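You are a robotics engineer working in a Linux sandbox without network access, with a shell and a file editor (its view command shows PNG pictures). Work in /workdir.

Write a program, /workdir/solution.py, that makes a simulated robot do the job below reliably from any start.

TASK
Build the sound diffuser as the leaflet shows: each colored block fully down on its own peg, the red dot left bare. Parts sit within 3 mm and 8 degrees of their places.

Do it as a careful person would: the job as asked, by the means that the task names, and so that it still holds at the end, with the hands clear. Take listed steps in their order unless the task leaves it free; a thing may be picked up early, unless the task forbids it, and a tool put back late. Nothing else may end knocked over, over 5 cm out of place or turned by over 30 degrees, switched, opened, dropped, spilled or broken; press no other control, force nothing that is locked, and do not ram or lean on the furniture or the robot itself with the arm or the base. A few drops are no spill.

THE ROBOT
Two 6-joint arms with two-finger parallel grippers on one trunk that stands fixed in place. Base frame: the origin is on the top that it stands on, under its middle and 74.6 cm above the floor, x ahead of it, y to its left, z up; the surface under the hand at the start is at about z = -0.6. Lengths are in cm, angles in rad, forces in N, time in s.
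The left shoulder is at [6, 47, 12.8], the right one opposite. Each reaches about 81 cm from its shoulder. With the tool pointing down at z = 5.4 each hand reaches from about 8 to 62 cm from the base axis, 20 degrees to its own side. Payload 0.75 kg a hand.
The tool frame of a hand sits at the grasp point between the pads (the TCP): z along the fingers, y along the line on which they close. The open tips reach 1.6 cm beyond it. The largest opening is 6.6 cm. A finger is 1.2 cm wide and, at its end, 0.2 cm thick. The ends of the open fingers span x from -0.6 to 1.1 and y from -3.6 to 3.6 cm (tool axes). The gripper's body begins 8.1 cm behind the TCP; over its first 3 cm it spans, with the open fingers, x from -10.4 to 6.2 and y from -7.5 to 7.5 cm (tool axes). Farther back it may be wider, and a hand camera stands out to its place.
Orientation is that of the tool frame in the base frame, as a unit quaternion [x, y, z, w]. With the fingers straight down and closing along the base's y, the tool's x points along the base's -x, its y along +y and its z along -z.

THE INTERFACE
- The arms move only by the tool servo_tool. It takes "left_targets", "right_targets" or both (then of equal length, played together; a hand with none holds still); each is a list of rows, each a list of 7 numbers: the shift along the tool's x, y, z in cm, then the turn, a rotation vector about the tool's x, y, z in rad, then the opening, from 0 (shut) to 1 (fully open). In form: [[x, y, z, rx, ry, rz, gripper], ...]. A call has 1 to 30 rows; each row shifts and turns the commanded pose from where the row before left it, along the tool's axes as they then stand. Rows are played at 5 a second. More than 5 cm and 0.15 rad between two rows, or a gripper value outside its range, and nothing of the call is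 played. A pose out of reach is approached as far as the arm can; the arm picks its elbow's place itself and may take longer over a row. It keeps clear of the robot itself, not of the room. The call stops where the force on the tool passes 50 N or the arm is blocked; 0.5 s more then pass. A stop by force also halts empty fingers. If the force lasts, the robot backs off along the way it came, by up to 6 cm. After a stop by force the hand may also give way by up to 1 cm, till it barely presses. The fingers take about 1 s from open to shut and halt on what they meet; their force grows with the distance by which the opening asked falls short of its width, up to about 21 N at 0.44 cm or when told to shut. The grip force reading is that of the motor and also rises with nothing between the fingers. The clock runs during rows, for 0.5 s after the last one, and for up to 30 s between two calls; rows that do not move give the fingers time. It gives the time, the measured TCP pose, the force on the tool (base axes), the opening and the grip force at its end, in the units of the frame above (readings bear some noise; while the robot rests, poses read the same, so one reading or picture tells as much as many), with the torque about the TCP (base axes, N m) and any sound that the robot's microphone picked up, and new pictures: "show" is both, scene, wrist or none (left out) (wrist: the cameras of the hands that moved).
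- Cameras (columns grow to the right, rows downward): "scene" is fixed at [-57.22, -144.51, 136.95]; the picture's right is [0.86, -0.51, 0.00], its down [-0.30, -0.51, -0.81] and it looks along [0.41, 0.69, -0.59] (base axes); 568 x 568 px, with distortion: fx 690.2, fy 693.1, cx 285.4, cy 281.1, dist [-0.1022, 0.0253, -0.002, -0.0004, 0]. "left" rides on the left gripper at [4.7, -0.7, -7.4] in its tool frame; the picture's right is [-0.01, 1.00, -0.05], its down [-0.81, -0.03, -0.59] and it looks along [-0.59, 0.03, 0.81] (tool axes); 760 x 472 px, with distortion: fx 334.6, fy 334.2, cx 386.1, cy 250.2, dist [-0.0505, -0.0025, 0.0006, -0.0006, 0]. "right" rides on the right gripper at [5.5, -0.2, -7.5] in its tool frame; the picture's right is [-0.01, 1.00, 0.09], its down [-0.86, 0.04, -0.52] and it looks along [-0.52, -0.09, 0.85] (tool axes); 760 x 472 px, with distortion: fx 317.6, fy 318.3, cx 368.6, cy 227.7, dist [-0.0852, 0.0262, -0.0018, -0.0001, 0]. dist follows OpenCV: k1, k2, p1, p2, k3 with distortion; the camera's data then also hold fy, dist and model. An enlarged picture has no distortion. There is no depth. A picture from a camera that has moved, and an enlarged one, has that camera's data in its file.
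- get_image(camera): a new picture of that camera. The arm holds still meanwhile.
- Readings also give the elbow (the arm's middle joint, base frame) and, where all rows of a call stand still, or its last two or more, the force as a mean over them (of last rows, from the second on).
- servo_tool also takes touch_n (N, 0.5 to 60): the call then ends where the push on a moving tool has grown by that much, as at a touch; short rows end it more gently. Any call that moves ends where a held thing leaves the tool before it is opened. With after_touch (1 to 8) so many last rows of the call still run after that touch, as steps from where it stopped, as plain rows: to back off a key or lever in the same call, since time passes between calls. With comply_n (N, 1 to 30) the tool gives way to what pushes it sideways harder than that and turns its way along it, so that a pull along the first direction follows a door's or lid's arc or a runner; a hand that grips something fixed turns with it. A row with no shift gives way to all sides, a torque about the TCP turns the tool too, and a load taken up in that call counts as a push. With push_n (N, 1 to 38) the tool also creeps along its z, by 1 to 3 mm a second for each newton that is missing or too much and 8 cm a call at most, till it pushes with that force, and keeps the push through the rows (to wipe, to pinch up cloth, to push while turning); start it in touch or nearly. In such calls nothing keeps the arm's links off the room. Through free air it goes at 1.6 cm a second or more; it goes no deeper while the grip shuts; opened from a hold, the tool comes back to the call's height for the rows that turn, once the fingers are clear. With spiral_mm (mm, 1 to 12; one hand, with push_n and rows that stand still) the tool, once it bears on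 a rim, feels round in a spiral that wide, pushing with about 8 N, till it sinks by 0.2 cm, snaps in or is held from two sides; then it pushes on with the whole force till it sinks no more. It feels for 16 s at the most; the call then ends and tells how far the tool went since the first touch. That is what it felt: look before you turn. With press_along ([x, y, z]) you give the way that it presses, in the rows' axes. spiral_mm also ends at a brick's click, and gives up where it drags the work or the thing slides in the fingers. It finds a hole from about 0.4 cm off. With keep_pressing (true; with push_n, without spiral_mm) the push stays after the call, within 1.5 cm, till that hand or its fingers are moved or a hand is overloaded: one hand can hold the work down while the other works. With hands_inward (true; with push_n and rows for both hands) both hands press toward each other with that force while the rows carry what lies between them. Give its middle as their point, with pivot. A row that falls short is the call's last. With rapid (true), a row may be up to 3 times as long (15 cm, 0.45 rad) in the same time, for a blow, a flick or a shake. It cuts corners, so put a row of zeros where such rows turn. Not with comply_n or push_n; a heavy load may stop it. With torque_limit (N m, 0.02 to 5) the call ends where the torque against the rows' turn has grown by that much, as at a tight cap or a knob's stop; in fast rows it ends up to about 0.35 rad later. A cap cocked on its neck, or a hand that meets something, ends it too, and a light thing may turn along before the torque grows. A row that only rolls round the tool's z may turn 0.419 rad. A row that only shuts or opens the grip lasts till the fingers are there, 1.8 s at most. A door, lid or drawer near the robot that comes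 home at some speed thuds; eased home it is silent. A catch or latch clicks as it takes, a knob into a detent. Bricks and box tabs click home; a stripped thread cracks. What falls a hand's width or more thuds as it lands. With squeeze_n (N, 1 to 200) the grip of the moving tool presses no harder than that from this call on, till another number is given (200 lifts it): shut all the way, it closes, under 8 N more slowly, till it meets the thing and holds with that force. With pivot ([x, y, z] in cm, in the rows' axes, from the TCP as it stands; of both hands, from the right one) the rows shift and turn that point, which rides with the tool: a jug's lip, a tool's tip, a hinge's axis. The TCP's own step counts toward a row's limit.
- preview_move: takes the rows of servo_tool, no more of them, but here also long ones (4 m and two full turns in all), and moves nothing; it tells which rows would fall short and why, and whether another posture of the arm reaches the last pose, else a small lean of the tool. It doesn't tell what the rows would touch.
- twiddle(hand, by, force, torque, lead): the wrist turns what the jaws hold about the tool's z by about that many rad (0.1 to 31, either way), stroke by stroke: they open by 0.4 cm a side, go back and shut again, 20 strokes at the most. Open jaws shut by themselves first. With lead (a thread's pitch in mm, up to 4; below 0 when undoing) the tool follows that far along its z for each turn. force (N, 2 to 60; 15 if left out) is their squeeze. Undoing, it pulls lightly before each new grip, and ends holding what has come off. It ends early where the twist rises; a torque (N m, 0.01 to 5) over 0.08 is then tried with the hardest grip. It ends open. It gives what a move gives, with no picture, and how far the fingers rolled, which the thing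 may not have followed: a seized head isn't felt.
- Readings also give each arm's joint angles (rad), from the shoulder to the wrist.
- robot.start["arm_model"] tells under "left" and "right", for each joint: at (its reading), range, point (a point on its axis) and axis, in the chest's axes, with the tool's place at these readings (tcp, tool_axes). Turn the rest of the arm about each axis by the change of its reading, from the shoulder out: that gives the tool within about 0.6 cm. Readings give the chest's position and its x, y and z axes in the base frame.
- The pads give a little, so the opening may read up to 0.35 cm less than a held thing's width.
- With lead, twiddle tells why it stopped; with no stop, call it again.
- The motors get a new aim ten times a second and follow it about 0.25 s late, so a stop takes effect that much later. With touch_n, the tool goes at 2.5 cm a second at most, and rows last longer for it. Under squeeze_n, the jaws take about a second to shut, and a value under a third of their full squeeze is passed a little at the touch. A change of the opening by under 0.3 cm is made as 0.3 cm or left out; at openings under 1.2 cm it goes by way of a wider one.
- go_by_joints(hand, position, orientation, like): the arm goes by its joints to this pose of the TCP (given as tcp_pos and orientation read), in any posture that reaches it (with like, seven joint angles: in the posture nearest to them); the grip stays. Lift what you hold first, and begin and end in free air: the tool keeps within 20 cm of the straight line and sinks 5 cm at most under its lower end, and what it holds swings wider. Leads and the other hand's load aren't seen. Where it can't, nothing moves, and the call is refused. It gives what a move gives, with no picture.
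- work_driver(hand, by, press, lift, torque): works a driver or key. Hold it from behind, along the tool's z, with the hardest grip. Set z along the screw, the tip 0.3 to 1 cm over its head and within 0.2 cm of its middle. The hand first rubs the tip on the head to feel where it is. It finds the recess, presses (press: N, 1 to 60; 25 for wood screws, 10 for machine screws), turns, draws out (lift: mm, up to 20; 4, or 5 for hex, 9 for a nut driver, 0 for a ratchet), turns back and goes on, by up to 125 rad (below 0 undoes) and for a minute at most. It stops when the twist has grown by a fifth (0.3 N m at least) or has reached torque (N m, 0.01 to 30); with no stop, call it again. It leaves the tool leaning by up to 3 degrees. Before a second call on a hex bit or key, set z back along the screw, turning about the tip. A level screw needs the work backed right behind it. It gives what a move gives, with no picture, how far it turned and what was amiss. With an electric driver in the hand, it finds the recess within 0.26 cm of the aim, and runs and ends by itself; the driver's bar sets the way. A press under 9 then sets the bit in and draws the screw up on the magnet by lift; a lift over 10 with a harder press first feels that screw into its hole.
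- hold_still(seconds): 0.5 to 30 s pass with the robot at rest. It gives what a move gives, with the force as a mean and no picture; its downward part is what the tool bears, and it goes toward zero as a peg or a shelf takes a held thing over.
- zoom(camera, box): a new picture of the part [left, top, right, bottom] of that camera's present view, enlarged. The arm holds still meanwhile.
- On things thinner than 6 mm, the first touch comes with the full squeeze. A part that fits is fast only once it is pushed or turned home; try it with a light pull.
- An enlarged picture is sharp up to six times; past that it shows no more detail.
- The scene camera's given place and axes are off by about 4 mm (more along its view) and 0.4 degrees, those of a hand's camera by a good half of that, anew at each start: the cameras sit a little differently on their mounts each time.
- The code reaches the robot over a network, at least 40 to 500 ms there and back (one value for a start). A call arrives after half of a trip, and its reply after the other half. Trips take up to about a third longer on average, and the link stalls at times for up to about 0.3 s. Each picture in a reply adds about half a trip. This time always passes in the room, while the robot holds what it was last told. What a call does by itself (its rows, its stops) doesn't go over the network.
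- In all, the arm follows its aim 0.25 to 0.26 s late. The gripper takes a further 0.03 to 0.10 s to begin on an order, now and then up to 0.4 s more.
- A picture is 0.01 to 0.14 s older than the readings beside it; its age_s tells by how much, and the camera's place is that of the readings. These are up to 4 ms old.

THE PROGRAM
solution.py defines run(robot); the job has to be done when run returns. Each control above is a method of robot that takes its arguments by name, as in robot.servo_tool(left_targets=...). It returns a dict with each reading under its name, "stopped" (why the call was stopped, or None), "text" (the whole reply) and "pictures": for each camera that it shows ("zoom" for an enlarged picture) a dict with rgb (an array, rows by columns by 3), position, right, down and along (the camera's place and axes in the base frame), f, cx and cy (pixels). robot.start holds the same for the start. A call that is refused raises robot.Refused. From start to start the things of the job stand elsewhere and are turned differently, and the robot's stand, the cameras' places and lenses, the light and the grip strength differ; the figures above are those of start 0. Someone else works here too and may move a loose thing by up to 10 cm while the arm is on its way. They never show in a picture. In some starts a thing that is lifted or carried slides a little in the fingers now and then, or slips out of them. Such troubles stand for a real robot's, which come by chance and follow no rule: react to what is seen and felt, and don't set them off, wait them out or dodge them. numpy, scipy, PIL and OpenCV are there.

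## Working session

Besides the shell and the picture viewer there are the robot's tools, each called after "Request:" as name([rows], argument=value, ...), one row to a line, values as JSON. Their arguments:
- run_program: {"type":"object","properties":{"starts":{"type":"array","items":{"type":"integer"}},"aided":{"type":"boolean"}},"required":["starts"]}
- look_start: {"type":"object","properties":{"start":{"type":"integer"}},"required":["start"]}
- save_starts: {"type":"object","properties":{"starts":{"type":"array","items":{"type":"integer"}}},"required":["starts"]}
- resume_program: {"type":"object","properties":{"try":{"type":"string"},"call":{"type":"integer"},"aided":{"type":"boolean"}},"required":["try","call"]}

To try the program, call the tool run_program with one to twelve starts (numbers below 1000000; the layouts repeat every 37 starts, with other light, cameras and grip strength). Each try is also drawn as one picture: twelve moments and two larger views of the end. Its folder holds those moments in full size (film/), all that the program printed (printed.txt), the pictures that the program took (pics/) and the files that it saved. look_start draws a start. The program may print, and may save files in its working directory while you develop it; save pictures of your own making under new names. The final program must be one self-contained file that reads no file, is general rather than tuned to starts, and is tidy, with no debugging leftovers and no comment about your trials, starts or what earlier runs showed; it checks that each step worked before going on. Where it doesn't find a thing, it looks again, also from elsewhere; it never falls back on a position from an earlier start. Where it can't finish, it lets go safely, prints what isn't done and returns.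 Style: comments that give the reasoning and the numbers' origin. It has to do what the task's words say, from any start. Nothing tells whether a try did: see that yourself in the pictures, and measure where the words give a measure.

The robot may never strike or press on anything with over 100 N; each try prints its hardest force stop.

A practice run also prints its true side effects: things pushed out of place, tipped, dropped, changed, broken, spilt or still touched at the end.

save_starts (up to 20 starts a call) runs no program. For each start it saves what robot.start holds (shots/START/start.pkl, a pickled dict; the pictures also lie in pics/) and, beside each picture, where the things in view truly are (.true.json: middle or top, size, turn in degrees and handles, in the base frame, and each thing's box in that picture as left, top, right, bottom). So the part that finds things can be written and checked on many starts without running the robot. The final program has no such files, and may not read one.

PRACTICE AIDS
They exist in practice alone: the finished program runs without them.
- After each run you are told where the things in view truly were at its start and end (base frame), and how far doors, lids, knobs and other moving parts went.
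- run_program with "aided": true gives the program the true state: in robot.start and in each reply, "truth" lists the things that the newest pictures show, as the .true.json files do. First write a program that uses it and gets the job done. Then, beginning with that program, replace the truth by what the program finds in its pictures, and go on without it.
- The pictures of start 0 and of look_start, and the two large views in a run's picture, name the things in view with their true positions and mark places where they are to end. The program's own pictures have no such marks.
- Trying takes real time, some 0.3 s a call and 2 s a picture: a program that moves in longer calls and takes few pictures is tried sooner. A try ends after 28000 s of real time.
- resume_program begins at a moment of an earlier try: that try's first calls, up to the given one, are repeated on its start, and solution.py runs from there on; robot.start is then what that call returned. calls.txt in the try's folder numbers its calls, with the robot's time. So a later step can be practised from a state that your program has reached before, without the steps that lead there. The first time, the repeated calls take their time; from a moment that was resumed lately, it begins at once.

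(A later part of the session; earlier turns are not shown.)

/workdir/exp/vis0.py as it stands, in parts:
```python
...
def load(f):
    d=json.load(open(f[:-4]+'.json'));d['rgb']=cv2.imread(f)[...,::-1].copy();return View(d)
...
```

```bash
cd /workdir && cat src/55_room.py src/60_plan.py src/90_debug.py
```

```text
# ---------------------------------------------------------------- keeping clear

# The camera post between the arms (its foot, and its tube, which leans back), the arms' turrets and base plates,
# and the round zone about each turret that the robot keeps its hands out of, as preview_move shows it.
STANDS = [(shift(z=3), np.array([5.0, 5.0, 5.0])),
          (shift(z=7) @ pose((0, -0.235, 0)) @ shift(z=25), np.array([2.5, 2.5, 25])),
          *((shift(6, y, 7), np.array([6.0, 6.0, 8.0])) for y in (47, -47)),
          *((shift(6, y, 0), np.array([10.0, 10.0, 1.0])) for y in (47, -47)),
          *((pose(k * np.pi / 6 * UP, (6, y, 0)), np.array([11.2, 3.0, 8.3])) for y in (47, -47) for k in range(6))]
# The gripper's rail, both camera brackets and the motor, as boxes (lowest and highest corner) in tool axes.
HAND_BOXES = [((-3, -7.5, -10.1), (3.5, 7.5, -7.2)), ((3.5, -2.5, -10), (7.2, 2.5, -6.3)),
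              ((-10.8, -2.4, -14), (-3, 2.4, -9.5)), ((-3.2, -3.2, -20), (3.2, 3.2, -12))]
LINK_RADIUS = 4.0
FINGER_GAP = 1.3       # the jaws open this much wider than a block


def walls(world, leaflet):
    """Where walls may stand: right behind the leaflet and the blocks, and 2 cm beside the arms' base plates."""
    back = max([apply(leaflet[0], np.array([way, 1, 1]) * leaflet[1])[0] for way in (-1, 1)]
               + [block.T[0, 3] + 5 for block in world.blocks])
    return [(shift(x, y), np.full(3, 100.0)) for x, y in ((back + 100, 0), (0, 159), (0, -159))]


def box_points(low, high, spacing=1.8):
    """Points on a box's faces, nearer together than half the width of the thinnest thing around."""
    axes = [np.linspace(a, b, int(np.ceil((b - a) / spacing)) + 1) for a, b in zip(low, high)]
    points = np.array(list(itertools.product(*axes)))
    return points[(np.isclose(points, low) | np.isclose(points, high)).any(1)]


HAND_BODY = np.vstack([box_points(*box) for box in HAND_BOXES])


def hand_points(opening):
    """The hand's surface in tool axes. The fingers are wedges that widen from their tips at z = 1.6."""
    fingers = [(x, way * (opening / 2 + y), 1.6 - back) for back in (0, 0.6, 1.3, 2.1, 3.1, 4.3, 5.6, 7)
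               for x in np.linspace(-0.1 - 0.35 * back, 0.9 + 0.34 * back, 2 + int(back / 2))
               for y in (0, 0.25 + min(0.39 * back, 2.4)) for way in (-1, 1)]
    return np.vstack([fingers, HAND_BODY])


def opening_for(holds, scale):
    """How far the jaws have to open to pass a block that has this pose, or these, in tool axes."""
    return np.minimum(BLOCK * scale * abs(holds[..., 1, :2]).sum(-1) + FINGER_GAP, FULL_OPENING)


def clearances(world, linkage, tools, points, ignore):
    """For each tool pose, the arm's least distance to the things of known shape, and a cost for the clutter.

    The clutter's outline is too rough to forbid anything, so the cost grows with how much of the arm is near it.
    """
    spine = linkage.spine(tools)
    places = np.hstack([points @ np.swapaxes(tools[:, :3, :3], 1, 2) + tools[:, None, :3, 3], spine])
    radii = np.r_[np.zeros(len(points)), np.full(spine.shape[1], LINK_RADIUS)]
    distance = np.minimum(places[..., 2] - world.table, 8)
    for T, half in world.fixtures + [body.box(world.scale) for body in world.bodies() if body not in ignore]:
        near = (abs(places - T[:3, 3]) < abs(T[:3, :3]) @ half + 6).all(2)
        distance[near] = np.minimum(distance[near], box_distance(places[near], T, half))
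    clutter = world.off_clutter(places) - radii
    return (distance - radii).min(1), 1.5 * np.maximum(2 - clutter.min(1), 0) + np.sqrt(np.maximum(1 - clutter, 0).sum(1))


def ascent(linkage, T, height):
    """Stops on the way from the reading T up to a height: straight up as far as the arm gets, then drawn in or leant out."""
    rises = np.linspace(0, max(height - T[2, 3], 0), 25)
    reached = np.cumprod(linkage.margin(np.array([shift(z=rise) @ T for rise in rises])) > 0.03)
    stop, top = shift(z=rises[max(reached.sum() - 1, 0)]) @ T, shift(z=rises[-1]) @ T
    if reached.all():
        return [stop]
    out = unit((T[:3, 3] - linkage.shoulder) * (1, 1, 0))
    changes = sorted(itertools.product(np.arange(-12, 20, 2), np.arange(0, 0.9, 0.15)), key=lambda c: abs(c[0]) + 25 * c[1])
    tops = np.array([moved(top, np.r_[-pull * out, lean * np.cross(out, UP)]) for pull, lean in changes])
    return [stop, tops[np.minimum(linkage.margin(tops), 0.12).argmax()]]


class Mishap(Exception):
    """A step did not go as planned. The program looks at things again and goes on."""


class Arm:
    """An arm with its camera and the block it holds. Its methods take true tool poses."""

    def __init__(self, robot, side):
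        self.drive = Drive(robot, side)
        self.eye, self.linkage = Eye(self.drive, robot.start["pictures"][side]), self.drive.linkage
        self.load, self.hold = None, None          # the block in the fingers, and its pose in tool axes
        self.hold_is_sure = False                  # whether the last picture bore that pose out
        # Ahead of its own shoulder, the hand is out of the other arm's reach and above everything.
        self.rest = pose(DOWNWARD, (31, 0.96 * self.linkage.shoulder[1], 28))

    @property
    def tool(self):
        return self.eye.true_pose(self.drive.reading)

    @property
    def resting(self):
        return norm(difference(self.rest, self.tool)[:3]) < 5

    def outline(self, world):
        """Points on the hand and on what it holds, in tool axes."""
        points = hand_points(self.drive.width)
        if self.load:
            half = self.load.box(world.scale)[1]
            points = np.vstack([points, apply(self.hold, box_points(-half, half) + half * UP)])
        return points

    def play(self, readings):
        stopped = self.drive.follow(readings) if readings else "no clear way"
        if stopped:
            raise Mishap(stopped)

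    def go(self, T, speed=8.0):
        self.play(straight(self.drive.reading, self.eye.reading_for(T), speed))

    def settle(self, T, within, speed=8.0):
        """Go to a pose in free air, and correct what friction leaves over, down to so many cm sideways."""
        for _ in range(3):
            off = difference(T, self.tool)
            if norm(off[:2]) < within and abs(off[2]) < 0.25 and norm(off[3:]) < within / 8:
                break
            self.go(T, speed)

    def push_down(self, T, least, most, aside=(0, 0)):
        """Press towards the pose T below, harder step by step. Returns whether the tool came to a firm stop there.

        The force rises to `least` newtons in any case, and to `most` while the tool is short of T or still sinks.
        A tool that touches down `aside` moves over once friction lets it take a leaning block's top along.
        """
        drive, goal, heights, home = self.drive, self.eye.reading_for(T), [np.inf], False
        for _ in range(25):
            still_aside = np.interp(drive.pressing(), (6, 18), (1, 0)) * np.array(aside)
            if drive.bear_down(shift(*still_aside, drive.reading[2, 3] - goal[2, 3]) @ goal, 5 if drive.pressing() < 12 else 3):
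                return False
            heights.append(drive.reading[2, 3] - goal[2, 3])
            home = abs(heights[-1]) < 0.15 and heights[-2] - heights[-1] < 0.05
            sliding = self.load and heights[-1] < -0.13
            # The robot stops itself at a reading of 50 N.
            if drive.pressing() > (least if home else most) or sliding or drive.upthrust > most + 8:
                break
        drive.relax()
        return home

    def routes(self, goal):
        """Ways up, across and down to a reading, the lowest first.

        For each: all its rows, those that aren't vertical, and the angle by which it cuts into the joints' limits.
        """
        start = self.drive.reading
        lowest, at_ends = max(start[2, 3], goal[2, 3]), min(*self.linkage.margin(np.array([start, goal])), 0)
        for height, turning in itertools.product(np.arange(lowest, max(lowest + 5, 31), 2), ((0, 1), (0.5, 1), (0, 0.5))):
            up, down = ascent(self.linkage, start, height), ascent(self.linkage, goal, height)[::-1]
            across = swing(self.linkage, up[-1], down[0], turning)
            across = (straight(*up) if len(up) > 1 else []) + across + (straight(*down) if len(down) > 1 else [])
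            excess = max(at_ends - self.linkage.margin(np.array(across)).min(), 0)
            if excess < 0.1:
                yield straight(start, up[0]) + across + straight(down[-1], goal), across, excess

    def way_to(self, world, T):
        """The lowest way to a pose that leaves 1.5 cm to everything, or else the clearest, or None."""
        points, options = self.outline(world), []
        # A hand that already is too near to something has to be allowed to leave.
        least = min(0.1, clearances(world, self.linkage, self.tool[None], points, [self.load])[0][0] - 0.1)
        for rows, across, excess in self.routes(self.eye.reading_for(T)):
            tools = [self.eye.true_pose(reading) for reading in across]
            tools += [moved(a, difference(b, a) / 2) for a, b in zip(tools, tools[1:])]
            known, clutter = clearances(world, self.linkage, np.array(tools), points, [self.load])
            if known.min() > least:
                options.append((4 * max(1.5 - known.min(), 0) + clutter.mean() + 30 * excess, rows))
                if options[-1][0] < 0.01:
                    break
        return min(options, key=lambda option: option[0])[1] if options else None

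    def travel(self, world, T):
        rows = self.way_to(world, T)
        if rows is None and not self.resting:      # from its resting place the arm has the most ways open
            self.play(self.way_to(world, self.rest))
            rows = self.way_to(world, T)
        self.play(rows)

    def above(self, T, height):
        """The pose straight over T at that height, or as near to it as the arm gets."""
        return self.eye.true_pose(ascent(self.linkage, self.eye.reading_for(T), height)[0])

    def aimed(self, cameras, target, sideways):
        """Tool poses that put the camera at those places with the target ahead of the fingers."""
        z = unit(target - cameras)
        y = unit(np.cross(sideways, z))
        poses = poses_through(Rotation.from_matrix(np.stack([np.cross(y, z), y, z], -1)), np.zeros(3), cameras)
        rolls = np.array([pose(roll * UP) for roll in (0, 1.4, -1.4, 2.6, -2.6)])
        # The part of the picture that the fingers leave free lies about 0.27 rad off the tool's axis.
        return (poses[:, None] @ rolls @ pose((0, 0.27, 0)) @ pose(at=-self.eye.mount[:3, 3])).reshape(-1, 4, 4)

    def viewpoint(self, target):
        """A pose for a first look at a point of the table: high over everything, and short of the leaflet."""
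        foot = self.linkage.shoulder * (1, 1, 0)
        out = np.array([np.clip(target[0] - 3, 20, 38), target[1], 0]) - foot
        cameras = foot + unit(out) * np.clip(norm(out) - 3, 24, 42) + np.outer((38, 34, 30), UP)
        poses = self.aimed(cameras, np.r_[target, 0], out)
        return poses[np.minimum(self.linkage.margin(poses, self.eye.offsets), 0.1).argmax()]

    def vantage(self, world, target, merit):
        """The free pose facing the target whose camera place has the best merit(places), and that merit."""
        def is_clear(i):
            known, clutter = clearances(world, self.linkage, poses[i:i + 1], self.outline(world), [self.load])
            return known[0] > 2.5 and clutter[0] == 0

        random = np.random.default_rng(0)
        cameras = target + unit(random.normal(UP, (0.5, 0.5, 0), (600, 3))) * random.uniform(28, 36, (600, 1))
        poses = self.aimed(cameras, target, (cameras - self.linkage.shoulder) * (1, 1, 0))
        # A stray block may lie on top of the tallest ones.
        poses = poses[(self.linkage.margin(poses, self.eye.offsets) > 0.1) & (poses[:, 2, 3] > world.table + 21)]
        if len(poses):
            effort = norm(self.linkage.joints(poses) - self.linkage.joints(self.tool), axis=1)
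            merits = merit((poses @ self.eye.mount)[:, :3, 3]) - 0.08 * effort
            for i in itertools.islice(filter(is_clear, np.argsort(-merits)), 12):
                if self.way_to(world, poses[i]):
                    return merits[i], poses[i]
        return -np.inf, None
# ---------------------------------------------------------------- choosing grips

# One block carried by one arm: its pose in the tool's axes, where it starts and ends, and the peg there, if any.
Move = namedtuple("Move", "cost arm block hold start goal cell")
NO_MOVE = Move(np.inf, *[None] * 6)
QUARTERS = np.array([pose(quarter * np.pi / 2 * UP) for quarter in range(4)])
DETOUR = 9.0                       # the cost at which setting a block down on the way is the better choice


def grip_at(height, lean):
    """A block's pose in tool axes when the pads are that high on it and the tool leans by so many degrees."""
    return inverse(pose(DOWNWARD, height * UP) @ pose((0, np.radians(lean), 0)) @ pose(at=-PADS))


def holds(block, scale):
    """Ways to hold a block between two of its sides, as its poses in tool axes, and what each costs.

    The tool leans about the closing line. Up to 30 degrees that brings the camera over the block,
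    so that it sees both block and peg; leaning the other way hides the peg from it.
    """
    height, ways = HEIGHT[block.kind] * scale, []
    for lean in range(-40, 51, 10) if block.T[2, 2] > 0.95 else range(-175, 180, 15):
        cost = np.interp(lean, (-90, -40, 0, 10, 30, 50, 90), (1, 4, 0.2, 0, 0.3, 1.5, 1))
        # Neighbours on the panel are 2.3 cm lower at least, which leaves room for the shallower grip.
        for depth in (1.5, 2.2) if abs(lean) < 60 else (height / 2, height - 1.8):
            ways.append((grip_at(height - depth, lean), cost + 0.3 * (depth < 2)))
        # A block that is hemmed in is taken by a corner, or across its edges: friction holds it even so.
        for z in (0.55, height / 2, height - 0.55) if block.hemmed_in else ():
            ways += [(grip_at(z, lean) @ shift(x=way * (BLOCK / 2 * scale - 0.55)), cost + 5) for way in (-1, 0, 1)]
            ways += [(grip_at(z, lean) @ pose(turn * UP), cost + 5 + 12 * abs(turn)) for turn in (-0.4, -0.2, 0.2, 0.4)]
    return tuple(np.array(part) for part in zip(*ways))


def station_costs(world, arm, T, grips, rise, ignore, narrower=0.0):
    """For each grip and quarter turn, the cost of having a block at T and `rise` above it; infinite if impossible."""
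    tools = (T @ QUARTERS @ np.linalg.inv(grips)[:, None]).reshape(-1, 4, 4)
    margin = np.minimum(*(arm.linkage.margin(shift(z=z) @ tools, arm.eye.offsets) for z in (0, rise)))
    openings = np.repeat(np.maximum(opening_for(grips, world.scale) - narrower, 0), 4).round(1)
    costs = np.full(len(tools), np.inf)
    for opening in set(openings[margin > 0.05]):
        fit = (margin > 0.05) & (openings == opening)
        known, clutter = clearances(world, arm.linkage, tools[fit], hand_points(opening), ignore)
< truncated lines 261-263 >
    failures = sum((np.exp(-np.square((tools - aim) * (2.5, 2.5, 2.5, 0.4)).sum((1, 2)))
                    for aim in world.setbacks if aim is not None), np.zeros(len(tools)))
    return (costs + np.where(failures < 2.2, 2 * failures ** 2, np.inf)).reshape(-1, 4)


def entry_height(world, cell):
    """How high over its seat a block has to come in to pass over the pegs and its neighbours."""
    neighbours = [HEIGHT[block.kind] for block in world.in_state("seated") if abs(np.subtract(block.cell, cell)).max() == 1]
    return max(neighbours, default=PEG_HEIGHT) * world.scale + 0.8


def best_moves(world, arms, block, goals, ignore=()):
    """For each goal (pose, peg or None), the cheapest Move that takes the block there in one grip."""
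    grips, grip_costs = holds(block, world.scale)
    moves, ignore = [NO_MOVE] * len(goals), [block, *ignore]
    slopes = abs((block.T @ QUARTERS @ np.linalg.inv(grips)[:, None])[..., 2, 1])
    for arm in arms:
        taking = station_costs(world, arm, block.T, grips, 4.5, ignore, block.hemmed_in * FINGER_GAP / 2)
        taking += np.where(slopes < 0.75, 12 * slopes ** 2, np.inf)       # level jaws come down past it most easily
        taking += grip_costs[:, None]
        usable = np.isfinite(taking.min(1))
        for i, (goal, cell) in enumerate(goals if usable.any() else []):
            rise = entry_height(world, cell) + 1 if cell else 4.5
            putting = station_costs(world, arm, goal, grips[usable], rise, ignore)
            costs = taking[usable].min(1) + putting.min(1)
            if cell:
                costs[~is_square(grips[usable])] = np.inf
            k = costs.argmin()
            if costs[k] < moves[i].cost:
                moves[i] = Move(costs[k], arm, block, grips[usable][k], block.T @ QUARTERS[taking[usable][k].argmin()],
                                goal @ QUARTERS[putting[k].argmin()], cell)
    return moves


def free_places(world, block, count=8):
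    """Places on the table with room for that block and the fingers, the nearest to both arms first."""
    places = np.moveaxis(np.mgrid[10:52:2, -24:44:2, 0:1], 0, -1).reshape(-1, 3) + (world.table + 3) * UP
    room, chosen = world.room(places, [body for body in world.bodies() if body is not block]), []
    for i in np.argsort(norm((places[:, :2] - (22, 0)) * (0.6, 1), axis=1) - 3 * np.minimum(room, 8)):
        if room[i] > 4.5 and all(norm(places[i] - other) > 5 for other, _ in chosen):
            chosen.append((places[i], room[i]))
    return [(place - 3 * UP, room) for place, room in chosen[:count]]


def resting_poses(world, block, least_upright):
    """Poses in which the block can be set down on the table: upright (1), lying (0) or upside down (-1)."""
    half, poses = block.box(world.scale)[1], []
    for place, room in free_places(world, block):
        attitudes = [(turn, tip, half[2]) for turn in (0, np.pi / 4) for tip in (0, np.pi)]
        if room > half[2] + 2:
            attitudes += [(turn, np.pi / 2, half[0]) for turn in np.arange(6) * np.pi / 3]
        poses += [pose(turn * UP, place + z * UP) @ pose((0, tip, 0)) @ shift(z=-half[2]) for turn, tip, z in attitudes]
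    return [T for T in poses if T[2, 2] > least_upright - 0.5]


def detour(world, arms, block, seats):
    """A Move that sets the block down where, and how, it is nearer to getting onto one of the seats."""
    options = []
    goals = [(goal, None) for goal in resting_poses(world, block, block.T[2, 2] - 0.3 * block.hemmed_in)]
    for move in best_moves(world, arms, block, goals):
        if move.arm:
            upright = [(pose(at=move.goal[:3, 3] * (1, 1, 0) + world.table * UP), None)] if move.goal[2, 2] < 0.5 else []
            onward = min(then.cost + (0 if then.cell else 2.5 * DETOUR)
                         for then in best_moves(world, arms, Body(block.kind, move.goal), seats + upright, [block]))
            if move.goal[2, 2] > block.T[2, 2] + 0.4 or block.hemmed_in:       # that is progress in itself
                onward = min(onward, (3 - move.goal[2, 2]) * DETOUR)
            options.append(move._replace(cost=move.cost + onward))
    return min(options, key=lambda move: move.cost, default=NO_MOVE)


def make_way(world, arms, block):
    """A Move that takes the nearest loose neighbour away from a block that the hand can't get at."""
    def distance(point):
        return norm((point - block.middle(world.scale))[:2])

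    others = [other for other in world.in_state("loose", "askew") if 0 < distance(other.middle(world.scale)) < 15]
    for other in sorted(others, key=lambda other: distance(other.middle(world.scale)) - other.middle(world.scale)[2]):
        goals = [(pose(at=place), None) for place, _ in free_places(world, other, 16) if distance(place) > 16]
        move = min(best_moves(world, arms, other, goals), key=lambda move: move.cost, default=NO_MOVE)
        if move.arm:
            return move
    return NO_MOVE


def next_move(world, arms, blocks, cells):
    """What to do next to get these blocks of one colour onto those pegs."""
    seats = [(world.seat(cell), cell) for cell in cells]
    for stray in world.in_state("askew"):         # a block of a later colour that has fallen onto the panel
        if stray not in blocks and box_distance(stray.middle(world.scale) * (1, 1, 0), *world.panel.box(world.scale)) < 2:
            move = detour(world, arms, stray, seats)
            if move.arm:
                return move
    table = [best_moves(world, arms, block, seats) for block in blocks]
    # Blocks and pegs are paired all at once, so that no block is left with a peg that its arm can't reach.
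    pairings = ([row[i] for row, i in zip(table, order)] for order in itertools.permutations(range(len(cells))))
    moves = min(pairings, key=lambda moves: sum(min(move.cost, 2 * DETOUR) for move in moves))
    # A block that lies askew may be in the others' way, so it goes first.
    for block, move in sorted(zip(blocks, moves), key=lambda pair: (pair[0].state != "askew", pair[1].cost)):
        if move.cost > DETOUR:
            other = detour(world, arms, block, seats)
            move = other if other.cost + 4 < move.cost else move
        if move.arm:
            return move
    move = min((make_way(world, arms, block) for block in blocks), key=lambda move: move.cost)
    if move.arm or all(block.hemmed_in for block in blocks):
        return move
    for block in blocks:
        block.hemmed_in = True
    return next_move(world, arms, blocks, cells)


def onward_move(world, arm, cells):
    """Where to take the block that an arm already holds: onto one of the pegs, or else back to the table."""
    seats = [(world.seat(cell), cell) for cell in cells if is_square(arm.hold) and arm.hold_is_sure]
    for goals in (seats, [(goal, None) for goal in resting_poses(world, arm.load, -1)]):
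        moves = []
        for goal, cell in goals:
            rise = entry_height(world, cell) + 1 if cell else 4.5
            costs = station_costs(world, arm, goal, arm.hold[None], rise, [arm.load])[0] + DETOUR * (1 - goal[2, 2])
            moves.append(Move(costs.min(), arm, arm.load, arm.hold, arm.load.T, goal @ QUARTERS[costs.argmin()], cell))
        move = min(moves, key=lambda move: move.cost, default=NO_MOVE)
        if move.cost < np.inf:
            return move
    return NO_MOVE


def has_slid(move):
    """Whether the block has shifted so far in the fingers that the rest of the move has to be planned anew."""
    planned, now = inverse(move.hold), inverse(move.arm.hold)
    return (norm(apply(now, PADS) - apply(planned, PADS)) > 0.7 or norm(difference(now, planned)[3:]) > 0.1
            or (move.cell is not None and not move.arm.hold_is_sure))


def pressing_pose(world, arms, block):
    """The arm, and the tool's pose, that put the shut finger tips on the top of a block when that is fully down."""
    leans, seat, best = np.arange(-50, 51, 10), world.seat(block.cell), (np.inf, None, None)
    # Shut, the tips reach a millimetre farther; leaning, they touch with a corner.
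    grips = np.array([grip_at(HEIGHT[block.kind] * world.scale + 0.1 + 0.5 * abs(np.sin(np.radians(lean))), lean)
                      for lean in leans])
    for arm in arms:
        costs = station_costs(world, arm, seat, grips, 4, [block], FULL_OPENING) + abs(leans[:, None] - 10) / 20
        k, quarter = np.unravel_index(costs.argmin(), costs.shape)
        if costs.min() < best[0]:
            best = costs.min(), arm, seat @ QUARTERS[quarter] @ inverse(grips[k])
    return best[1:]
# ---------------------------------------------------------------- DEBUG LAYER (never in the final file)
import pickle, time, os
np.set_printoptions(precision=2, suppress=True, linewidth=170)
_LOG = open('trace.txt', 'w'); _N = [0]; _K = np.r_[1, 1, 1, 57.3, 57.3, 57.3]; _REC = []
def log(*a): print(*a, file=_LOG, flush=True)
def _wrap(owner, name, after, before=None):
    f = getattr(owner, name)
    def g(*a, **k):
        b = before(*a, **k) if before else None
        try: r = f(*a, **k)
        except Mishap as e: log('  !!', name, str(e)[:90]); raise
        if after: after(r, b, *a, **k)
        return r
    setattr(owner, name, g)
_vi = View.__init__
def _vinit(s, picture, *a):
    _vi(s, picture, *a); s.n = _N[0]; _N[0] += 1
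    s.meta = {k: v for k, v in picture.items() if k != 'rgb'}
    cv2.imwrite('v%03d.jpg' % s.n, np.asarray(picture['rgb'])[..., ::-1], [cv2.IMWRITE_JPEG_QUALITY, 97, cv2.IMWRITE_JPEG_SAMPLING_FACTOR, cv2.IMWRITE_JPEG_SAMPLING_FACTOR_444])
    _REC.append(dict(meta=s.meta, reading=s.reading, opening=s.opening, side=s.eye.drive.side))
View.__init__ = _vinit
def _state(w): return [(b.kind, b.T, b.state, b.cell) for b in w.bodies()]
def _blook(job, arm): return arm.hold, arm.tool, _state(job.world), (arm.eye.state, arm.eye.covariance, arm.eye.offsets, arm.eye.posture)
def _alook(v, b, job, arm):
    w = job.world; t = min(w.blocks, key=lambda c: norm((c.middle(w.scale) - v.tool[:3, 3])[:2]))
    ev = lambda c: '%s %d/%.2f/%.2f' % (c.kind[0], *evidence(v, c, w.bodies(), w.scale))
    s = '  v%d t%.0f agr %d/%.2f %s %s d%s' % (v.n, arm.drive.reply['time'], *agreement(w, v, w.landmarks()), ev(w.panel), ev(t), difference(v.tool, b[1])[:3])
    if arm.load:
        s += ' dh%s' % (difference(arm.hold, b[0]) * _K)
        m = getattr(job, 'mv', None)
        if m and m.cell:
            off = difference(arm.load.T, w.seat(m.cell, m.goal)) * _K
            if norm(off[:2]) < 3: s += ' off%s' % off
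    log(' '.join(s.split()))
    _REC[v.n].update(tool=v.tool, hold0=b[0], hold=arm.hold, before=b[2], eye=b[3], after=_state(w), mount=arm.eye.mount, white=arm.eye.white, scale=w.scale)
_wrap(Job, 'look', _alook, _blook)
def _bmove(job, m):
    job.mv = m
    log('MOVE', m.arm.drive.side, m.block.kind, m.block.state, m.start[:3, 3].round(1), '->', m.cell, m.goal[:3, 3].round(1), 'lean %.0f cost %.1f w %.2f' % (np.degrees(np.arctan2(m.hold[0, 2], -m.hold[2, 2])), m.cost, m.arm.drive.width))
_wrap(Job, 'take', None, _bmove)
def _bput(job, m):
    if m is not getattr(job, 'mv', None): _bmove(job, m)
_wrap(Job, 'insert', None, _bput); _wrap(Job, 'set_down', None, _bput)
_P = []
_wrap(Drive, 'bear_down', lambda r, b, d, aim, f: _P.append((d.reading, d.pressing(), d.upthrust, r, aim)))
def _apush(r, b, arm, T, *a):
    D = np.array([difference(p[0], p[4]) for p in _P])
    log('  push', *['%.2f/%.0f/%.0f' % (arm.eye.true_pose(p[0])[2, 3] - T[2, 3], p[1], p[2]) for p in _P], 'drift %.2f %.1f' % (norm(D[:, :2], axis=1).max(), 57 * norm(D[:, 3:], axis=1).max()), r, (_P[-1][3] or '')[:80]); _P.clear()
_wrap(Arm, 'push_down', _apush)
_wrap(Job, 'press', None, lambda job, b: log('PRESS', b.kind, b.cell))
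_sp = fit_on_peg
def fit_on_peg(w, v, b):
    r = _sp(w, v, b)
    if len(v) > 1: return r
    log('  onpeg', r, ' '.join(str(difference(b.T, w.seat(b.cell, b.T)) * _K).split())); return r
_fh = find_hole
def find_hole(w, v, b):
    _fh(w, v, b); log('  found', b.kind, b.middle(w.scale).round(1), 'axis', b.T[:3, 2], 'known', b.hole_known, 'edges %d/%.2f' % edges_found(v, [b], w.bodies(), w.scale), [x.n for x in v])
def _aw(r, b, job, *a):
    w = job.world
    log('WORLD s %.3f' % w.scale, *['%s%s%s' % (c.kind[0], c.state[0], c.middle(w.scale).round(1)) for c in w.bodies() if c.state != 'seated'], 'missing', [w.missing(c) for c in COUNT])
    pickle.dump((w.fixtures, w.clutter.astype(np.float16)), open('room.pkl', 'wb'))
_wrap(Job, 'survey', _aw); _wrap(Job, 'take_stock', _aw, lambda job, *a: log('STOCK', job.focus))
_F = []
def _afollow(r, b, d, path):
    miss = difference(d.reading, path[-1]); _F.append((d.side, b, path[-1], d.reading, d.band, d._strain(), len(path), d.upthrust, d.grip, r))
    if r or norm(miss[:3]) > 1.5: log('  miss', miss * _K, 'way', difference(path[-1], b)[:3], (r or '')[:90])
_wrap(Drive, 'follow', _afollow, lambda d, path: d.reading)
_SHOVE = 0.0
_DROP, _RND, _play, _ND = 0.0, np.random.default_rng(), Arm.play, [0]
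def _dplay(arm, rows):
    if arm.load and len(rows) > 12 and _RND.random() < _DROP and not _ND[0]:
        _ND[0] = 3; _play(arm, rows[:int(len(rows) * _RND.uniform(0.2, 1))]); arm.drive.set_opening(6.6); log('TESTDROP', arm.load.kind, arm.tool[:3, 3])
        raise Mishap('test drop')
    if arm.load and len(rows) > 12: _ND[0] = max(_ND[0] - 1, 0)
    _play(arm, rows)
Arm.play = _dplay
def _shove(job, m):
    w = job.world
    if _RND.random() < _SHOVE:
        a, r = _RND.uniform(0, 6.28), _RND.uniform(2, 8); P = w.panel.T
        D = moved(P, np.array([r * np.cos(a), r * np.sin(a), 0, 0, 0, _RND.normal(0, 0.15)])) @ inverse(P)
        if min([box_distance(b.T[:3, 3] + UP, D @ w.panel.box(w.scale)[0], w.panel.box(w.scale)[1]) for b in w.in_state('loose', 'askew')], default=9) > 2.5 and m.block.kind in ('cream', 'orange'):
            for b in [w.panel] + w.in_state('seated'): b.T = D @ b.T
            log('TESTSHOVE', difference(w.panel.T, P) * _K)
_wrap(Job, 'insert', None, _shove)
_TRUTH = {}; _SEEN = set()
class _Tap:
    def __init__(s, robot): s._r = robot
    def __getattr__(s, n): return getattr(s._r, n)
    def get_image(s, **k):
        r = s._r.get_image(**k); _TRUTH[_N[0]] = r.get('truth'); return r
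    def servo_tool(s, **k):
        r = s._r.servo_tool(**k)
        for l in r['text'].splitlines():
            if not l.startswith(('left_', 'right_', 'time', 'chest', 'stopped')) and l[:25] not in _SEEN: _SEEN.add(l[:25]); log('  >>', l[:200])
        return r
_run = run
def run(robot):
    t = time.time()
    try: _run(_Tap(robot))
    finally:
        pickle.dump((_REC, {k: v for k, v in robot.start.items() if k != 'pictures'}, {c: {k: v for k, v in p.items() if k != 'rgb'} for c, p in robot.start['pictures'].items()}), open('rec.pkl', 'wb'))
        pickle.dump((_F, _TRUTH), open('more.pkl', 'wb'))
        print('views', _N[0], 'real %.0f cpu %.0f' % (time.time() - t, time.process_time()))
```

```bash
cd /workdir && grep -n '' runs/025_start1062/trace.txt | sed -n '/^[0-9]*:v12[2-9]/,$p' | head -90 | cut -c1-230
```

```text
147:v122 t686 agr 538/0.95 p 69/0.90/0.67 t 62/0.98/1.00 d[ 0.05 -0.06 -0.05] dh[-0. 0. -0. 0.01 -0.03 -0.03] off[ 0.15 -0.05 6.34 -0.15 -0.2 0.19]
148:v123 t688 agr 539/0.93 p 68/0.84/0.83 t 62/0.97/1.00 d[ 0.07 -0.03 -0.06] dh[-0. 0. -0. -0.01 -0.03 -0.02] off[ 0.07 0.02 6.28 0.02 -0.08 0.26]
149:v124 t692 agr 539/0.92 p 72/0.89/0.83 t 62/0.98/1.00 d[ 0.06 -0.07 -0. ] dh[ 0. 0.01 0.01 -0.06 0.03 -0.03] off[ 0.16 -0.09 4.13 0.01 -0.26 0.17]
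150:v125 t692 agr 538/0.92 p 73/0.86/0.83 t 62/0.98/1.00 d[ 0.07 -0.06 -0.01] dh[-0.02 -0. -0.02 0.02 -0.19 -0.02] off[ 0.13 -0.09 4.14 0.01 -0.07 0.23]
151:v126 t692 agr 538/0.92 p 73/0.86/0.83 t 62/0.98/1.00 d[ 0.07 -0.06 -0.01] dh[-0. -0. -0. 0.01 -0.04 0.01] off[ 0.13 -0.09 4.14 0.02 -0.03 0.22]
152:v127 t692 agr 538/0.91 p 73/0.86/0.83 t 62/0.98/1.00 d[ 0.07 -0.06 -0.01] dh[-0. 0. -0. -0. -0.03 -0.01] off[ 0.12 -0.09 4.14 0.02 -0. 0.23]
153:v128 t692 agr 538/0.91 p 73/0.88/0.83 t 62/0.97/1.00 d[ 0.07 -0.06 -0.02] dh[ 0. -0. 0. -0. 0.03 0.01] off[ 0.13 -0.09 4.15 0.02 -0.03 0.22]
154:v129 t697 agr 513/0.92 p 76/0.91/0.83 t 62/1.00/1.00 d[ 0.04 -0.03 -0.03] dh[ 0.01 0.01 0. -0.08 0.07 -0.11] off[ 0.08 -0.1 1.67 -0.15 -0.7 -0.21]
155:v130 t700 agr 506/0.92 p 71/0.94/0.71 t 62/1.00/1.00 d[ 0.07 -0.06 -0.02] dh[-0.03 -0.01 -0.02 0.07 -0.26 -0.04] off[ 0.09 -0.12 1.12 -0.07 -0.38 -0.42]
156:  push 1.12/8/12 1.09/13/18 1.01/15/20 0.96/18/23 0.91/21/30 0.64/22/28 0.30/22/30 -0.16/22/29 drift 0.62 1.0 False 
157:v131 t711 agr 552/0.90 p 85/0.69/0.57 t 44/0.30/0.62 d[ 0.05 -0.04 -0.03]
158:  onpeg True [-0.05 0.05 -1.22 1.84 1.01 0.59]
159:PRESS teal (1, 0)
160:  push -1.52/-1/3 -2.00/0/5 -2.52/1/5 -2.97/2/6 -3.45/3/7 -3.81/5/11 -4.65/3/3 -5.16/4/15 -5.18/9/21 -5.37/12/25 -5.40/15/27 -5.43/18/32 -5.77/18/31 -5.77/21/32 -5.92/23/33 -5.93/26/39 -5.94/28/44 drift 0.48 1.5 False 
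161:v132 t740 agr 432/0.92 p 74/1.00/1.00 t 73/0.14/0.00 d[ 0.04 0.03 -0.03]
162:  onpeg True [ 0.2 -0.37 -0.73 -8.95 -4.54 2.17]
163:PRESS teal (1, 0)
164:  >> stops so far: 1, the hardest at 50 N
165:  push -0.96/1/4 -1.56/1/5 -2.21/1/4 -2.77/1/5 -3.45/1/5 -4.27/-1/4 -4.70/0/4 -5.30/1/5 -5.93/0/5 -6.48/1/5 -6.71/4/14 -6.72/9/21 -6.72/14/24 -6.72/17/29 -6.73/20/30 -6.73/4/0 drift 0.76 1.2 False stopped in row 1 (left hand):
166:v133 t764 agr 435/0.92 p 92/0.98/0.88 t 92/0.12/0.00 d[ 0.05 0.02 -0.01]
167:  onpeg False [ 0.03 0.22 -1.62 0.16 -4.02 2.55]
168:  !! press the block has not stayed on its peg
169:STOCK [35.72 10.62  0.8 ]
170:v134 t770 agr 420/0.90 p 109/0.90/0.84 c 29/1.00/1.00 d[ 0.09 -0.02 -0.04]
171:v135 t774 agr 496/0.87 p 81/0.77/1.00 o 36/0.94/1.00 d[ 0.04 -0.02 0.03]
172:v136 t779 agr 380/0.87 p 102/0.70/0.91 o 44/0.98/1.00 d[ 0.09 0.02 -0.06]
173:  found teal [24.9 14.1  1.5] axis [-0.98  0.18 -0.  ] known True edges 101/0.99 [134, 135, 136]
174:WORLD s 0.933 pl[43.9  8.2  0.5] tp[42.2  6.1  5.6] tl[ 44.4 -17.1   3.5] bl[41.3 -3.8  4.7] bl[47.4 -5.4  4.7] bl[32.4 31.9  4.7] ta[24.9 14.1  1.5] missing [0, 0, 0, 0]
175:PRESS teal (2, 1)
176:  push 0.21/3/5 0.14/8/18 0.13/13/23 0.09/15/26 0.09/18/32 0.03/21/37 0.03/24/41 drift 0.20 0.8 True 
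177:v137 t807 agr 548/0.90 p 133/0.87/0.86 t 58/0.34/0.62 d[-0. -0.02 0. ]
178:  onpeg True [ 0.06 -0.14 0.02 -1.12 -0.08 -0.65]
179:MOVE left teal askew [28.8 13.4  1.5] -> (1, 0) [37.8 10.1  1.5] lean 35 cost 3.1 w 6.59
180:v138 t815 agr 493/0.94 p 88/0.98/0.95 t 26/1.00/nan d[0.03 0. 0.02]
181:v139 t818 agr 367/0.93 p 57/0.96/0.46 t 76/1.00/1.00 d[ 0.03 0.02 -0.01]
182:v140 t823 agr 124/0.89 p 23/0.87/nan t 68/1.00/1.00 d[ 0.02 -0. -0.02] dh[ 0.19 -0.07 0.15 -0.12 1.84 -0.05]
183:v141 t835 agr 506/0.93 p 57/0.89/0.71 t 68/1.00/1.00 d[ 0.04 -0.06 -0.01] dh[ 0.04 0.02 -0.01 -0.08 0.32 -0.06] off[-0.16 0.08 9.53 -0.05 -0.38 0.6 ]
184:v142 t837 agr 506/0.93 p 57/0.88/0.83 t 69/1.00/1.00 d[ 0.03 -0.05 -0.01] dh[-0. -0. -0. 0.01 -0. 0.03] off[ 0.06 -0.11 8.89 0.06 -0.17 -0.17]
185:v143 t839 agr 521/0.93 p 55/0.80/0.67 t 69/1.00/1.00 d[ 0.01 -0.07 -0.02] dh[ 0.01 0. 0.01 -0.02 0.11 -0.06] off[ 0.06 -0.09 6.4 0.03 -0.07 0.11]
186:v144 t842 agr 544/0.92 p 71/0.94/0.71 t 68/0.99/1.00 d[ 0.01 -0.05 -0.07] dh[-0.04 -0.01 -0.02 0.04 -0.31 0.03] off[ 0.01 0.01 4. 0.31 0.23 -0.33]
187:v145 t846 agr 507/0.92 p 66/0.95/0.57 t 68/1.00/1.00 d[ 0.03 -0.02 -0.03] dh[-0.02 -0. -0.02 0.02 -0.22 -0. ] off[ 0.06 0. 1.54 0.16 -0.23 0.02]
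188:v146 t848 agr 493/0.93 p 67/0.88/0.67 t 68/1.00/1.00 d[ 0.04 -0.04 -0.01] dh[ 0. -0. 0. 0.02 0.01 0.01] off[ 0. -0.13 0.98 0.01 -0.11 -0.44]
189:  push 0.53/4/6 0.03/6/7 0.03/11/14 drift 0.18 0.7 True 
190:v147 t855 agr 567/0.93 p 87/0.90/0.71 t 48/0.35/1.00 d[ 0.03 -0.05 -0.02]
191:  onpeg True [-0.09 0.04 0.13 -0.12 -0.01 0.13]
192:MOVE right teal loose [ 44.3 -17.   -0.4] -> None [22.   0.  -0.4] lean 10 cost 13.7 w 5.03
193:v148 t875 agr 388/0.89 p 28/0.71/0.50 t 62/1.00/1.00 d[ 0.07 -0.06 -0.06]
194:v149 t880 agr 314/0.93 p 32/0.75/0.40 t 84/0.98/1.00 d[ 0.02 -0.03 -0.02]
195:v150 t885 agr 173/0.93 p 32/0.91/0.50 t 118/0.92/1.00 d[ 0.02 -0.03 0.01] dh[-0.01 -0.01 -0.05 -0.3 -0.15 -0.15]
196:v151 t894 agr 183/0.91 p 46/1.00/0.93 t 119/0.97/1.00 d[ 0.02 0.04 -0.02] dh[-0.01 0. -0.01 -0.05 -0.22 0.04]
197:v152 t896 agr 140/0.86 p 44/1.00/0.92 t 119/0.97/1.00 d[ 0.01 0.01 -0.02] dh[ 0. 0. -0. -0.03 0. 0.05]
198:MOVE right teal loose [22.   0.  -0.4] -> (3, 2) [46.   2.2  1.5] lean 30 cost 12.7 w 5.07
199:v153 t908 agr 196/0.94 p 51/0.88/0.85 t 47/1.00/1.00 d[ 0. -0.04 -0.03]
200:v154 t910 agr 149/0.98 p 51/0.86/0.75 t 62/1.00/1.00 d[-0.02 -0.04 -0.02]
201:v155 t915 agr 40/0.90 p 40/0.85/nan t 90/1.00/1.00 d[-0.03 -0.02 0. ] dh[ 0.14 -0.01 0.09 -0.01 1.38 0.07]
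202:v156 t930 agr 396/0.90 p 41/0.98/0.57 t 90/1.00/1.00 d[-0. -0. 0.02] dh[-0.03 -0.04 -0.02 0.25 -0.26 0.16] off[ 0.01 -0.23 9.62 -0.06 0.23 -0.25]
203:v157 t932 agr 399/0.90 p 43/1.00/0.86 t 90/0.94/1.00 d[-0.01 0.01 -0.01] dh[-0.05 0.01 -0.03 -0.1 -0.45 -0.02] off[ 0.07 -0.13 8.69 -0.63 -0.4 -0.02]
204:v158 t935 agr 412/0.90 p 42/1.00/0.83 t 90/0.94/1.00 d[-0. 0. -0.] dh[ 0.01 -0.01 0. 0.05 0.05 0.02] off[-0.05 0.03 8.78 0.2 0.19 -0.01]
205:v159 t938 agr 451/0.90 p 48/0.92/0.75 t 90/0.98/1.00 d[ 0. 0.02 -0.02] dh[-0.01 -0. -0. 0.04 -0.07 -0.04] off[-0.02 0.04 6.36 0.06 -0.29 0.11]
206:v160 t940 agr 493/0.90 p 53/0.98/0.88 t 90/0.98/1.00 d[ 0.01 0.02 -0.02] dh[ 0.02 0.01 0.01 -0.06 0.2 -0.07] off[ 0.06 0.08 4.13 0.26 -0.54 0.31]
207:v161 t944 agr 487/0.91 p 66/0.88/0.88 t 90/0.99/1.00 d[0.03 0. 0.08] dh[-0.01 0. -0.01 -0.02 -0.08 -0.02] off[-0.03 0.05 1.8 0.19 -0.36 0.26]
208:v162 t947 agr 498/0.93 p 66/0.88/0.86 t 90/0.99/1.00 d[0.01 0.02 0.02] dh[-0.02 0.01 -0.01 -0.04 -0.16 -0.04] off[-0.03 0.03 0.78 -0.05 -0.11 0.14]
209:  push 0.33/4/7 0.00/7/15 0.01/12/18 drift 0.08 0.6 True 
210:v163 t954 agr 583/0.90 p 94/0.86/1.00 t 60/0.42/1.00 d[0.02 0.03 0.01]
211:  onpeg True [-0. -0.03 0.01 0.24 -0.13 0.05]
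212:MOVE left brown loose [41.4 -3.7 -0.4] -> (0, 1) [41.8 14.3  1.5] lean 20 cost 0.2 w 5.07
213:v164 t976 agr 509/0.92 p 84/0.94/0.88 b 41/1.00/1.00 d[0.03 0. 0.04]
214:v165 t978 agr 530/0.93 p 83/0.93/0.93 b 51/1.00/1.00 d[ 0.01 -0.05 -0.03]
215:v166 t983 agr 464/0.92 p 60/0.83/0.80 b 74/0.97/1.00 d[ 0.01 -0.04 -0.02] dh[-0.02 -0. -0.09 0.26 -0.03 -0.01]
216:v167 t998 agr 324/0.92 p 50/0.92/1.00 b 74/0.95/1.00 d[-0.02 -0.01 -0.02] dh[ 0.01 0. 0. -0.05 0.06 0.06] off[ 0.01 0.25 9.61 -0.29 0.11 0.36]
217:v168 t1000 agr 330/0.91 p 48/0.96/0.86 b 74/0.95/1.00 d[-0.02 -0. -0.03] dh[-0.01 0.01 0. -0.02 -0.02 -0.05] off[-0.04 -0.05 8.7 -0.2 0.07 0. ]
218:v169 t1002 agr 323/0.92 p 44/0.93/0.80 b 74/0.93/1.00 d[-0.04 -0.04 -0.03] dh[ 0. 0. -0. -0. -0.01 -0.01] off[ 0.07 -0.09 6.38 -0.19 -0.34 0.04]
219:v170 t1006 agr 338/0.92 p 48/0.92/0.80 b 74/0.96/1.00 d[-0.01 -0.02 0.01] dh[-0.02 -0. -0.01 0.01 -0.1 0.04] off[-0. -0.09 4.18 -0.07 -0.15 -0.01]
220:v171 t1008 agr 388/0.89 p 58/0.86/1.00 b 74/0.96/1.00 d[-0.01 -0.02 -0.04] dh[-0. 0. -0. -0.01 -0.03 -0.03] off[ 0.05 0.08 1.79 0.22 -0.21 0.14]
221:v172 t1010 agr 374/0.89 p 60/0.85/0.75 b 74/0.96/1.00 d[-0.02 -0. -0.05] dh[-0.04 -0.01 -0.01 0.04 -0.31 0.01] off[ 0.1 -0.08 0.88 -0.28 -0.13 0.39]
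222:  push 0.44/4/7 0.10/6/11 0.10/11/16 drift 0.20 0.7 True 
223:v173 t1018 agr 404/0.93 p 60/0.87/nan b 51/0.84/1.00 d[-0.02 -0.03 -0.01]
224:  onpeg True [-0.01 0.05 0.1 -0.61 0.19 0.11]
225:MOVE left brown loose [32.3 32.  -0.4] -> (1, 2) [45.9 10.2  1.5] lean 10 cost 2.6 w 5.07
226:v174 t1025 agr 315/0.90 p 76/0.76/1.00 b 49/0.98/1.00 d[ 0.04 0.06 -0.06]
227:v175 t1027 agr 247/0.93 p 70/0.66/1.00 b 66/1.00/1.00 d[ 0.01 0.04 -0.08]
228:v176 t1032 agr 163/0.87 p 66/0.56/nan b 94/0.99/1.00 d[-0.01 0.01 -0.02] dh[-0.03 -0.03 -0.06 -0.16 -0.17 0.12]
229:v177 t1043 agr 292/0.96 p 52/0.92/0.71 b 94/0.98/1.00 d[ 0.03 0.01 -0.07] dh[-0.01 0. -0.01 0.01 -0.03 -0.05] off[ 0.29 0.05 11.72 0.65 -0.13 0.22]
230:v178 t1045 agr 305/0.95 p 52/0.94/0.75 b 94/0.98/1.00 d[ 0.03 -0.06 -0.04] dh[ 0. -0.01 0.01 0.02 0.04 0.03] off[ 0.08 0.1 10.97 0.48 -0.03 0.12]
231:v179 t1048 agr 305/0.93 p 49/0.92/0.75 b 94/0.94/1.00 d[ 0.01 -0.06 -0.06] dh[ 0. 0. 0. -0. 0.01 -0.03] off[ 0. -0.13 11.01 -0.03 -0.14 -0.43]
232:v180 t1048 agr 305/0.93 p 49/0.94/0.75 b 94/0.96/1.00 d[ 0.01 -0.05 -0.05] dh[-0. -0. 0. 0. -0. 0.01] off[ 0.01 -0.13 11.01 -0.01 -0.14 -0.44]
233:v181 t1048 agr 305/0.94 p 49/0.94/0.75 b 94/0.94/1.00 d[ 0.01 -0.05 -0.05] dh[ 0. 0. -0. -0.01 -0. 0.01] off[ 0.01 -0.13 11.01 -0.01 -0.13 -0.45]
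234:v182 t1050 agr 311/0.93 p 55/0.95/0.62 b 94/0.96/1.00 d[ 0.02 -0.05 -0.06] dh[ 0. -0. -0. 0.02 -0. -0.01] off[ 0.03 -0.12 11.01 -0.05 -0.17 0.08]
235:v183 t1052 agr 349/0.91 p 51/0.92/0.57 b 94/0.97/1.00 d[ 0.03 -0.05 -0.02] dh[-0. 0. 0. -0.01 -0.02 -0.03] off[ 0.02 -0.06 8.71 0.02 -0.2 0.29]
236:v184 t1054 agr 402/0.91 p 52/0.92/0.57 b 94/0.97/1.00 d[ 0.01 -0.05 -0.06] dh[ 0. 0. -0. -0.02 0.02 0.05] off[ 0.02 -0.02 6.31 0.05 -0.28 0.1 ]
```

```bash
cd /workdir && cat tmp/show.py; python3 tmp/show.py 025_start1062 129 130 131r 132r; python3 - <<'E'
import pickle
F,T=pickle.load(open('/workdir/runs/025_start1062/more.pkl','rb'))
for n in (128,129,130,131,132):
    print(n)
    for t in T[n] or []:
        s=str(t)
        if 'teal' in s or 'panel' in s.lower() or 'peg' in s.lower(): print('   ',s[:260])
E
```

```text
exec(open('exp/dev.py').read())
ims=[]
for n in sys.argv[2:]:
    w,v=load_view(sys.argv[1],int(n.rstrip('r')));im=draw(v,[] if n[-1]=='r' else w.bodies(),w.scale);cv2.putText(im,n,(5,20),0,.7,(0,255,255),2);ims.append(im)
mont(ims,min(2,len(ims)) if len(ims)<5 else 3,W=1900)
128
    {'name': 'diffuser panel', 'centre': [39.4, 10.0, 1.2], 'size': [18.5, 18.5, 3.1], 'yaw': -91.0, 'tilt': 0, 'foot_top_z': [-0.4, 2.7]}
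    {'name': 'teal block', 'centre': [37.2, 8.0, 5.6], 'size': [3.7, 3.7, 7.9], 'yaw': -1.0, 'tilt': 1, 'foot_top_z': [1.6, 9.6]}
    {'name': 'teal block', 'centre': [33.2, 11.9, 9.8], 'size': [3.7, 3.7, 7.9], 'yaw': 89.0, 'tilt': 4, 'foot_top_z': [5.6, 13.9]}
    {'name': 'teal block', 'centre': [44.4, -16.8, 3.6], 'size': [3.7, 3.7, 7.9], 'yaw': -70.0, 'tilt': 0, 'foot_top_z': [-0.4, 7.6]}
    {'name': 'teal block', 'centre': [45.4, 16.0, 5.6], 'size': [3.7, 3.7, 7.9], 'yaw': 179.0, 'tilt': 1, 'foot_top_z': [1.6, 9.6]}
129
    {'name': 'diffuser panel', 'centre': [39.4, 10.0, 1.2], 'size': [18.5, 18.5, 3.1], 'yaw': -91.0, 'tilt': 0, 'foot_top_z': [-0.4, 2.7]}
    {'name': 'teal block', 'centre': [37.2, 8.0, 5.6], 'size': [3.7, 3.7, 7.9], 'yaw': -1.0, 'tilt': 1, 'foot_top_z': [1.6, 9.6]}
    {'name': 'teal block', 'centre': [33.1, 11.9, 7.3], 'size': [3.7, 3.7, 7.9], 'yaw': 89.0, 'tilt': 4, 'foot_top_z': [3.2, 11.4]}
    {'name': 'teal block', 'centre': [44.4, -16.8, 3.6], 'size': [3.7, 3.7, 7.9], 'yaw': -70.0, 'tilt': 0, 'foot_top_z': [-0.4, 7.6]}
    {'name': 'teal block', 'centre': [45.4, 16.0, 5.6], 'size': [3.7, 3.7, 7.9], 'yaw': 179.0, 'tilt': 1, 'foot_top_z': [1.6, 9.6]}
130
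    {'name': 'diffuser panel', 'centre': [39.4, 10.0, 1.2], 'size': [18.5, 18.5, 3.1], 'yaw': -91.0, 'tilt': 0, 'foot_top_z': [-0.4, 2.7]}
    {'name': 'teal block', 'centre': [37.2, 8.0, 5.6], 'size': [3.7, 3.7, 7.9], 'yaw': -1.0, 'tilt': 1, 'foot_top_z': [1.6, 9.6]}
    {'name': 'teal block', 'centre': [33.1, 11.9, 6.8], 'size': [3.7, 3.7, 7.9], 'yaw': 89.0, 'tilt': 4, 'foot_top_z': [2.6, 10.9]}
    {'name': 'teal block', 'centre': [44.4, -16.8, 3.6], 'size': [3.7, 3.7, 7.9], 'yaw': -70.0, 'tilt': 0, 'foot_top_z': [-0.4, 7.6]}
    {'name': 'teal block', 'centre': [45.4, 16.0, 5.6], 'size': [3.7, 3.7, 7.9], 'yaw': 179.0, 'tilt': 1, 'foot_top_z': [1.6, 9.6]}
131
    {'name': 'diffuser panel', 'centre': [39.4, 10.0, 1.2], 'size': [18.5, 18.5, 3.1], 'yaw': -91.0, 'tilt': 0, 'foot_top_z': [-0.4, 2.7]}
    {'name': 'teal block', 'centre': [37.2, 8.0, 5.6], 'size': [3.7, 3.7, 7.9], 'yaw': -1.0, 'tilt': 1, 'foot_top_z': [1.6, 9.6]}
    {'name': 'teal block', 'centre': [31.6, 12.1, 5.9], 'size': [3.7, 3.7, 7.9], 'yaw': 90.0, 'tilt': 25, 'foot_top_z': [1.6, 10.3]}
    {'name': 'teal block', 'centre': [44.4, -16.8, 3.6], 'size': [3.7, 3.7, 7.9], 'yaw': -70.0, 'tilt': 0, 'foot_top_z': [-0.4, 7.6]}
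    {'name': 'teal block', 'centre': [45.4, 15.9, 5.6], 'size': [3.7, 3.7, 7.9], 'yaw': 179.0, 'tilt': 1, 'foot_top_z': [1.6, 9.6]}
132
    {'name': 'diffuser panel', 'centre': [41.6, 9.4, 1.2], 'size': [18.5, 18.5, 3.1], 'yaw': -89.0, 'tilt': 0, 'foot_top_z': [-0.4, 2.7]}
    {'name': 'teal block', 'centre': [39.8, 7.3, 5.7], 'size': [3.7, 3.7, 7.9], 'yaw': 1.0, 'tilt': 3, 'foot_top_z': [1.6, 9.7]}
    {'name': 'teal block', 'centre': [24.9, 14.4, 1.5], 'size': [3.7, 3.7, 7.9], 'yaw': 80.0, 'tilt': 90, 'foot_top_z': [-0.4, 3.4]}
    {'name': 'teal block', 'centre': [44.4, -16.8, 3.6], 'size': [3.7, 3.7, 7.9], 'yaw': -70.0, 'tilt': 0, 'foot_top_z': [-0.4, 7.6]}
    {'name': 'teal block', 'centre': [47.4, 15.6, 5.6], 'size': [3.7, 3.7, 7.9], 'yaw': -179.0, 'tilt': 1, 'foot_top_z': [1.6, 9.6]}
```

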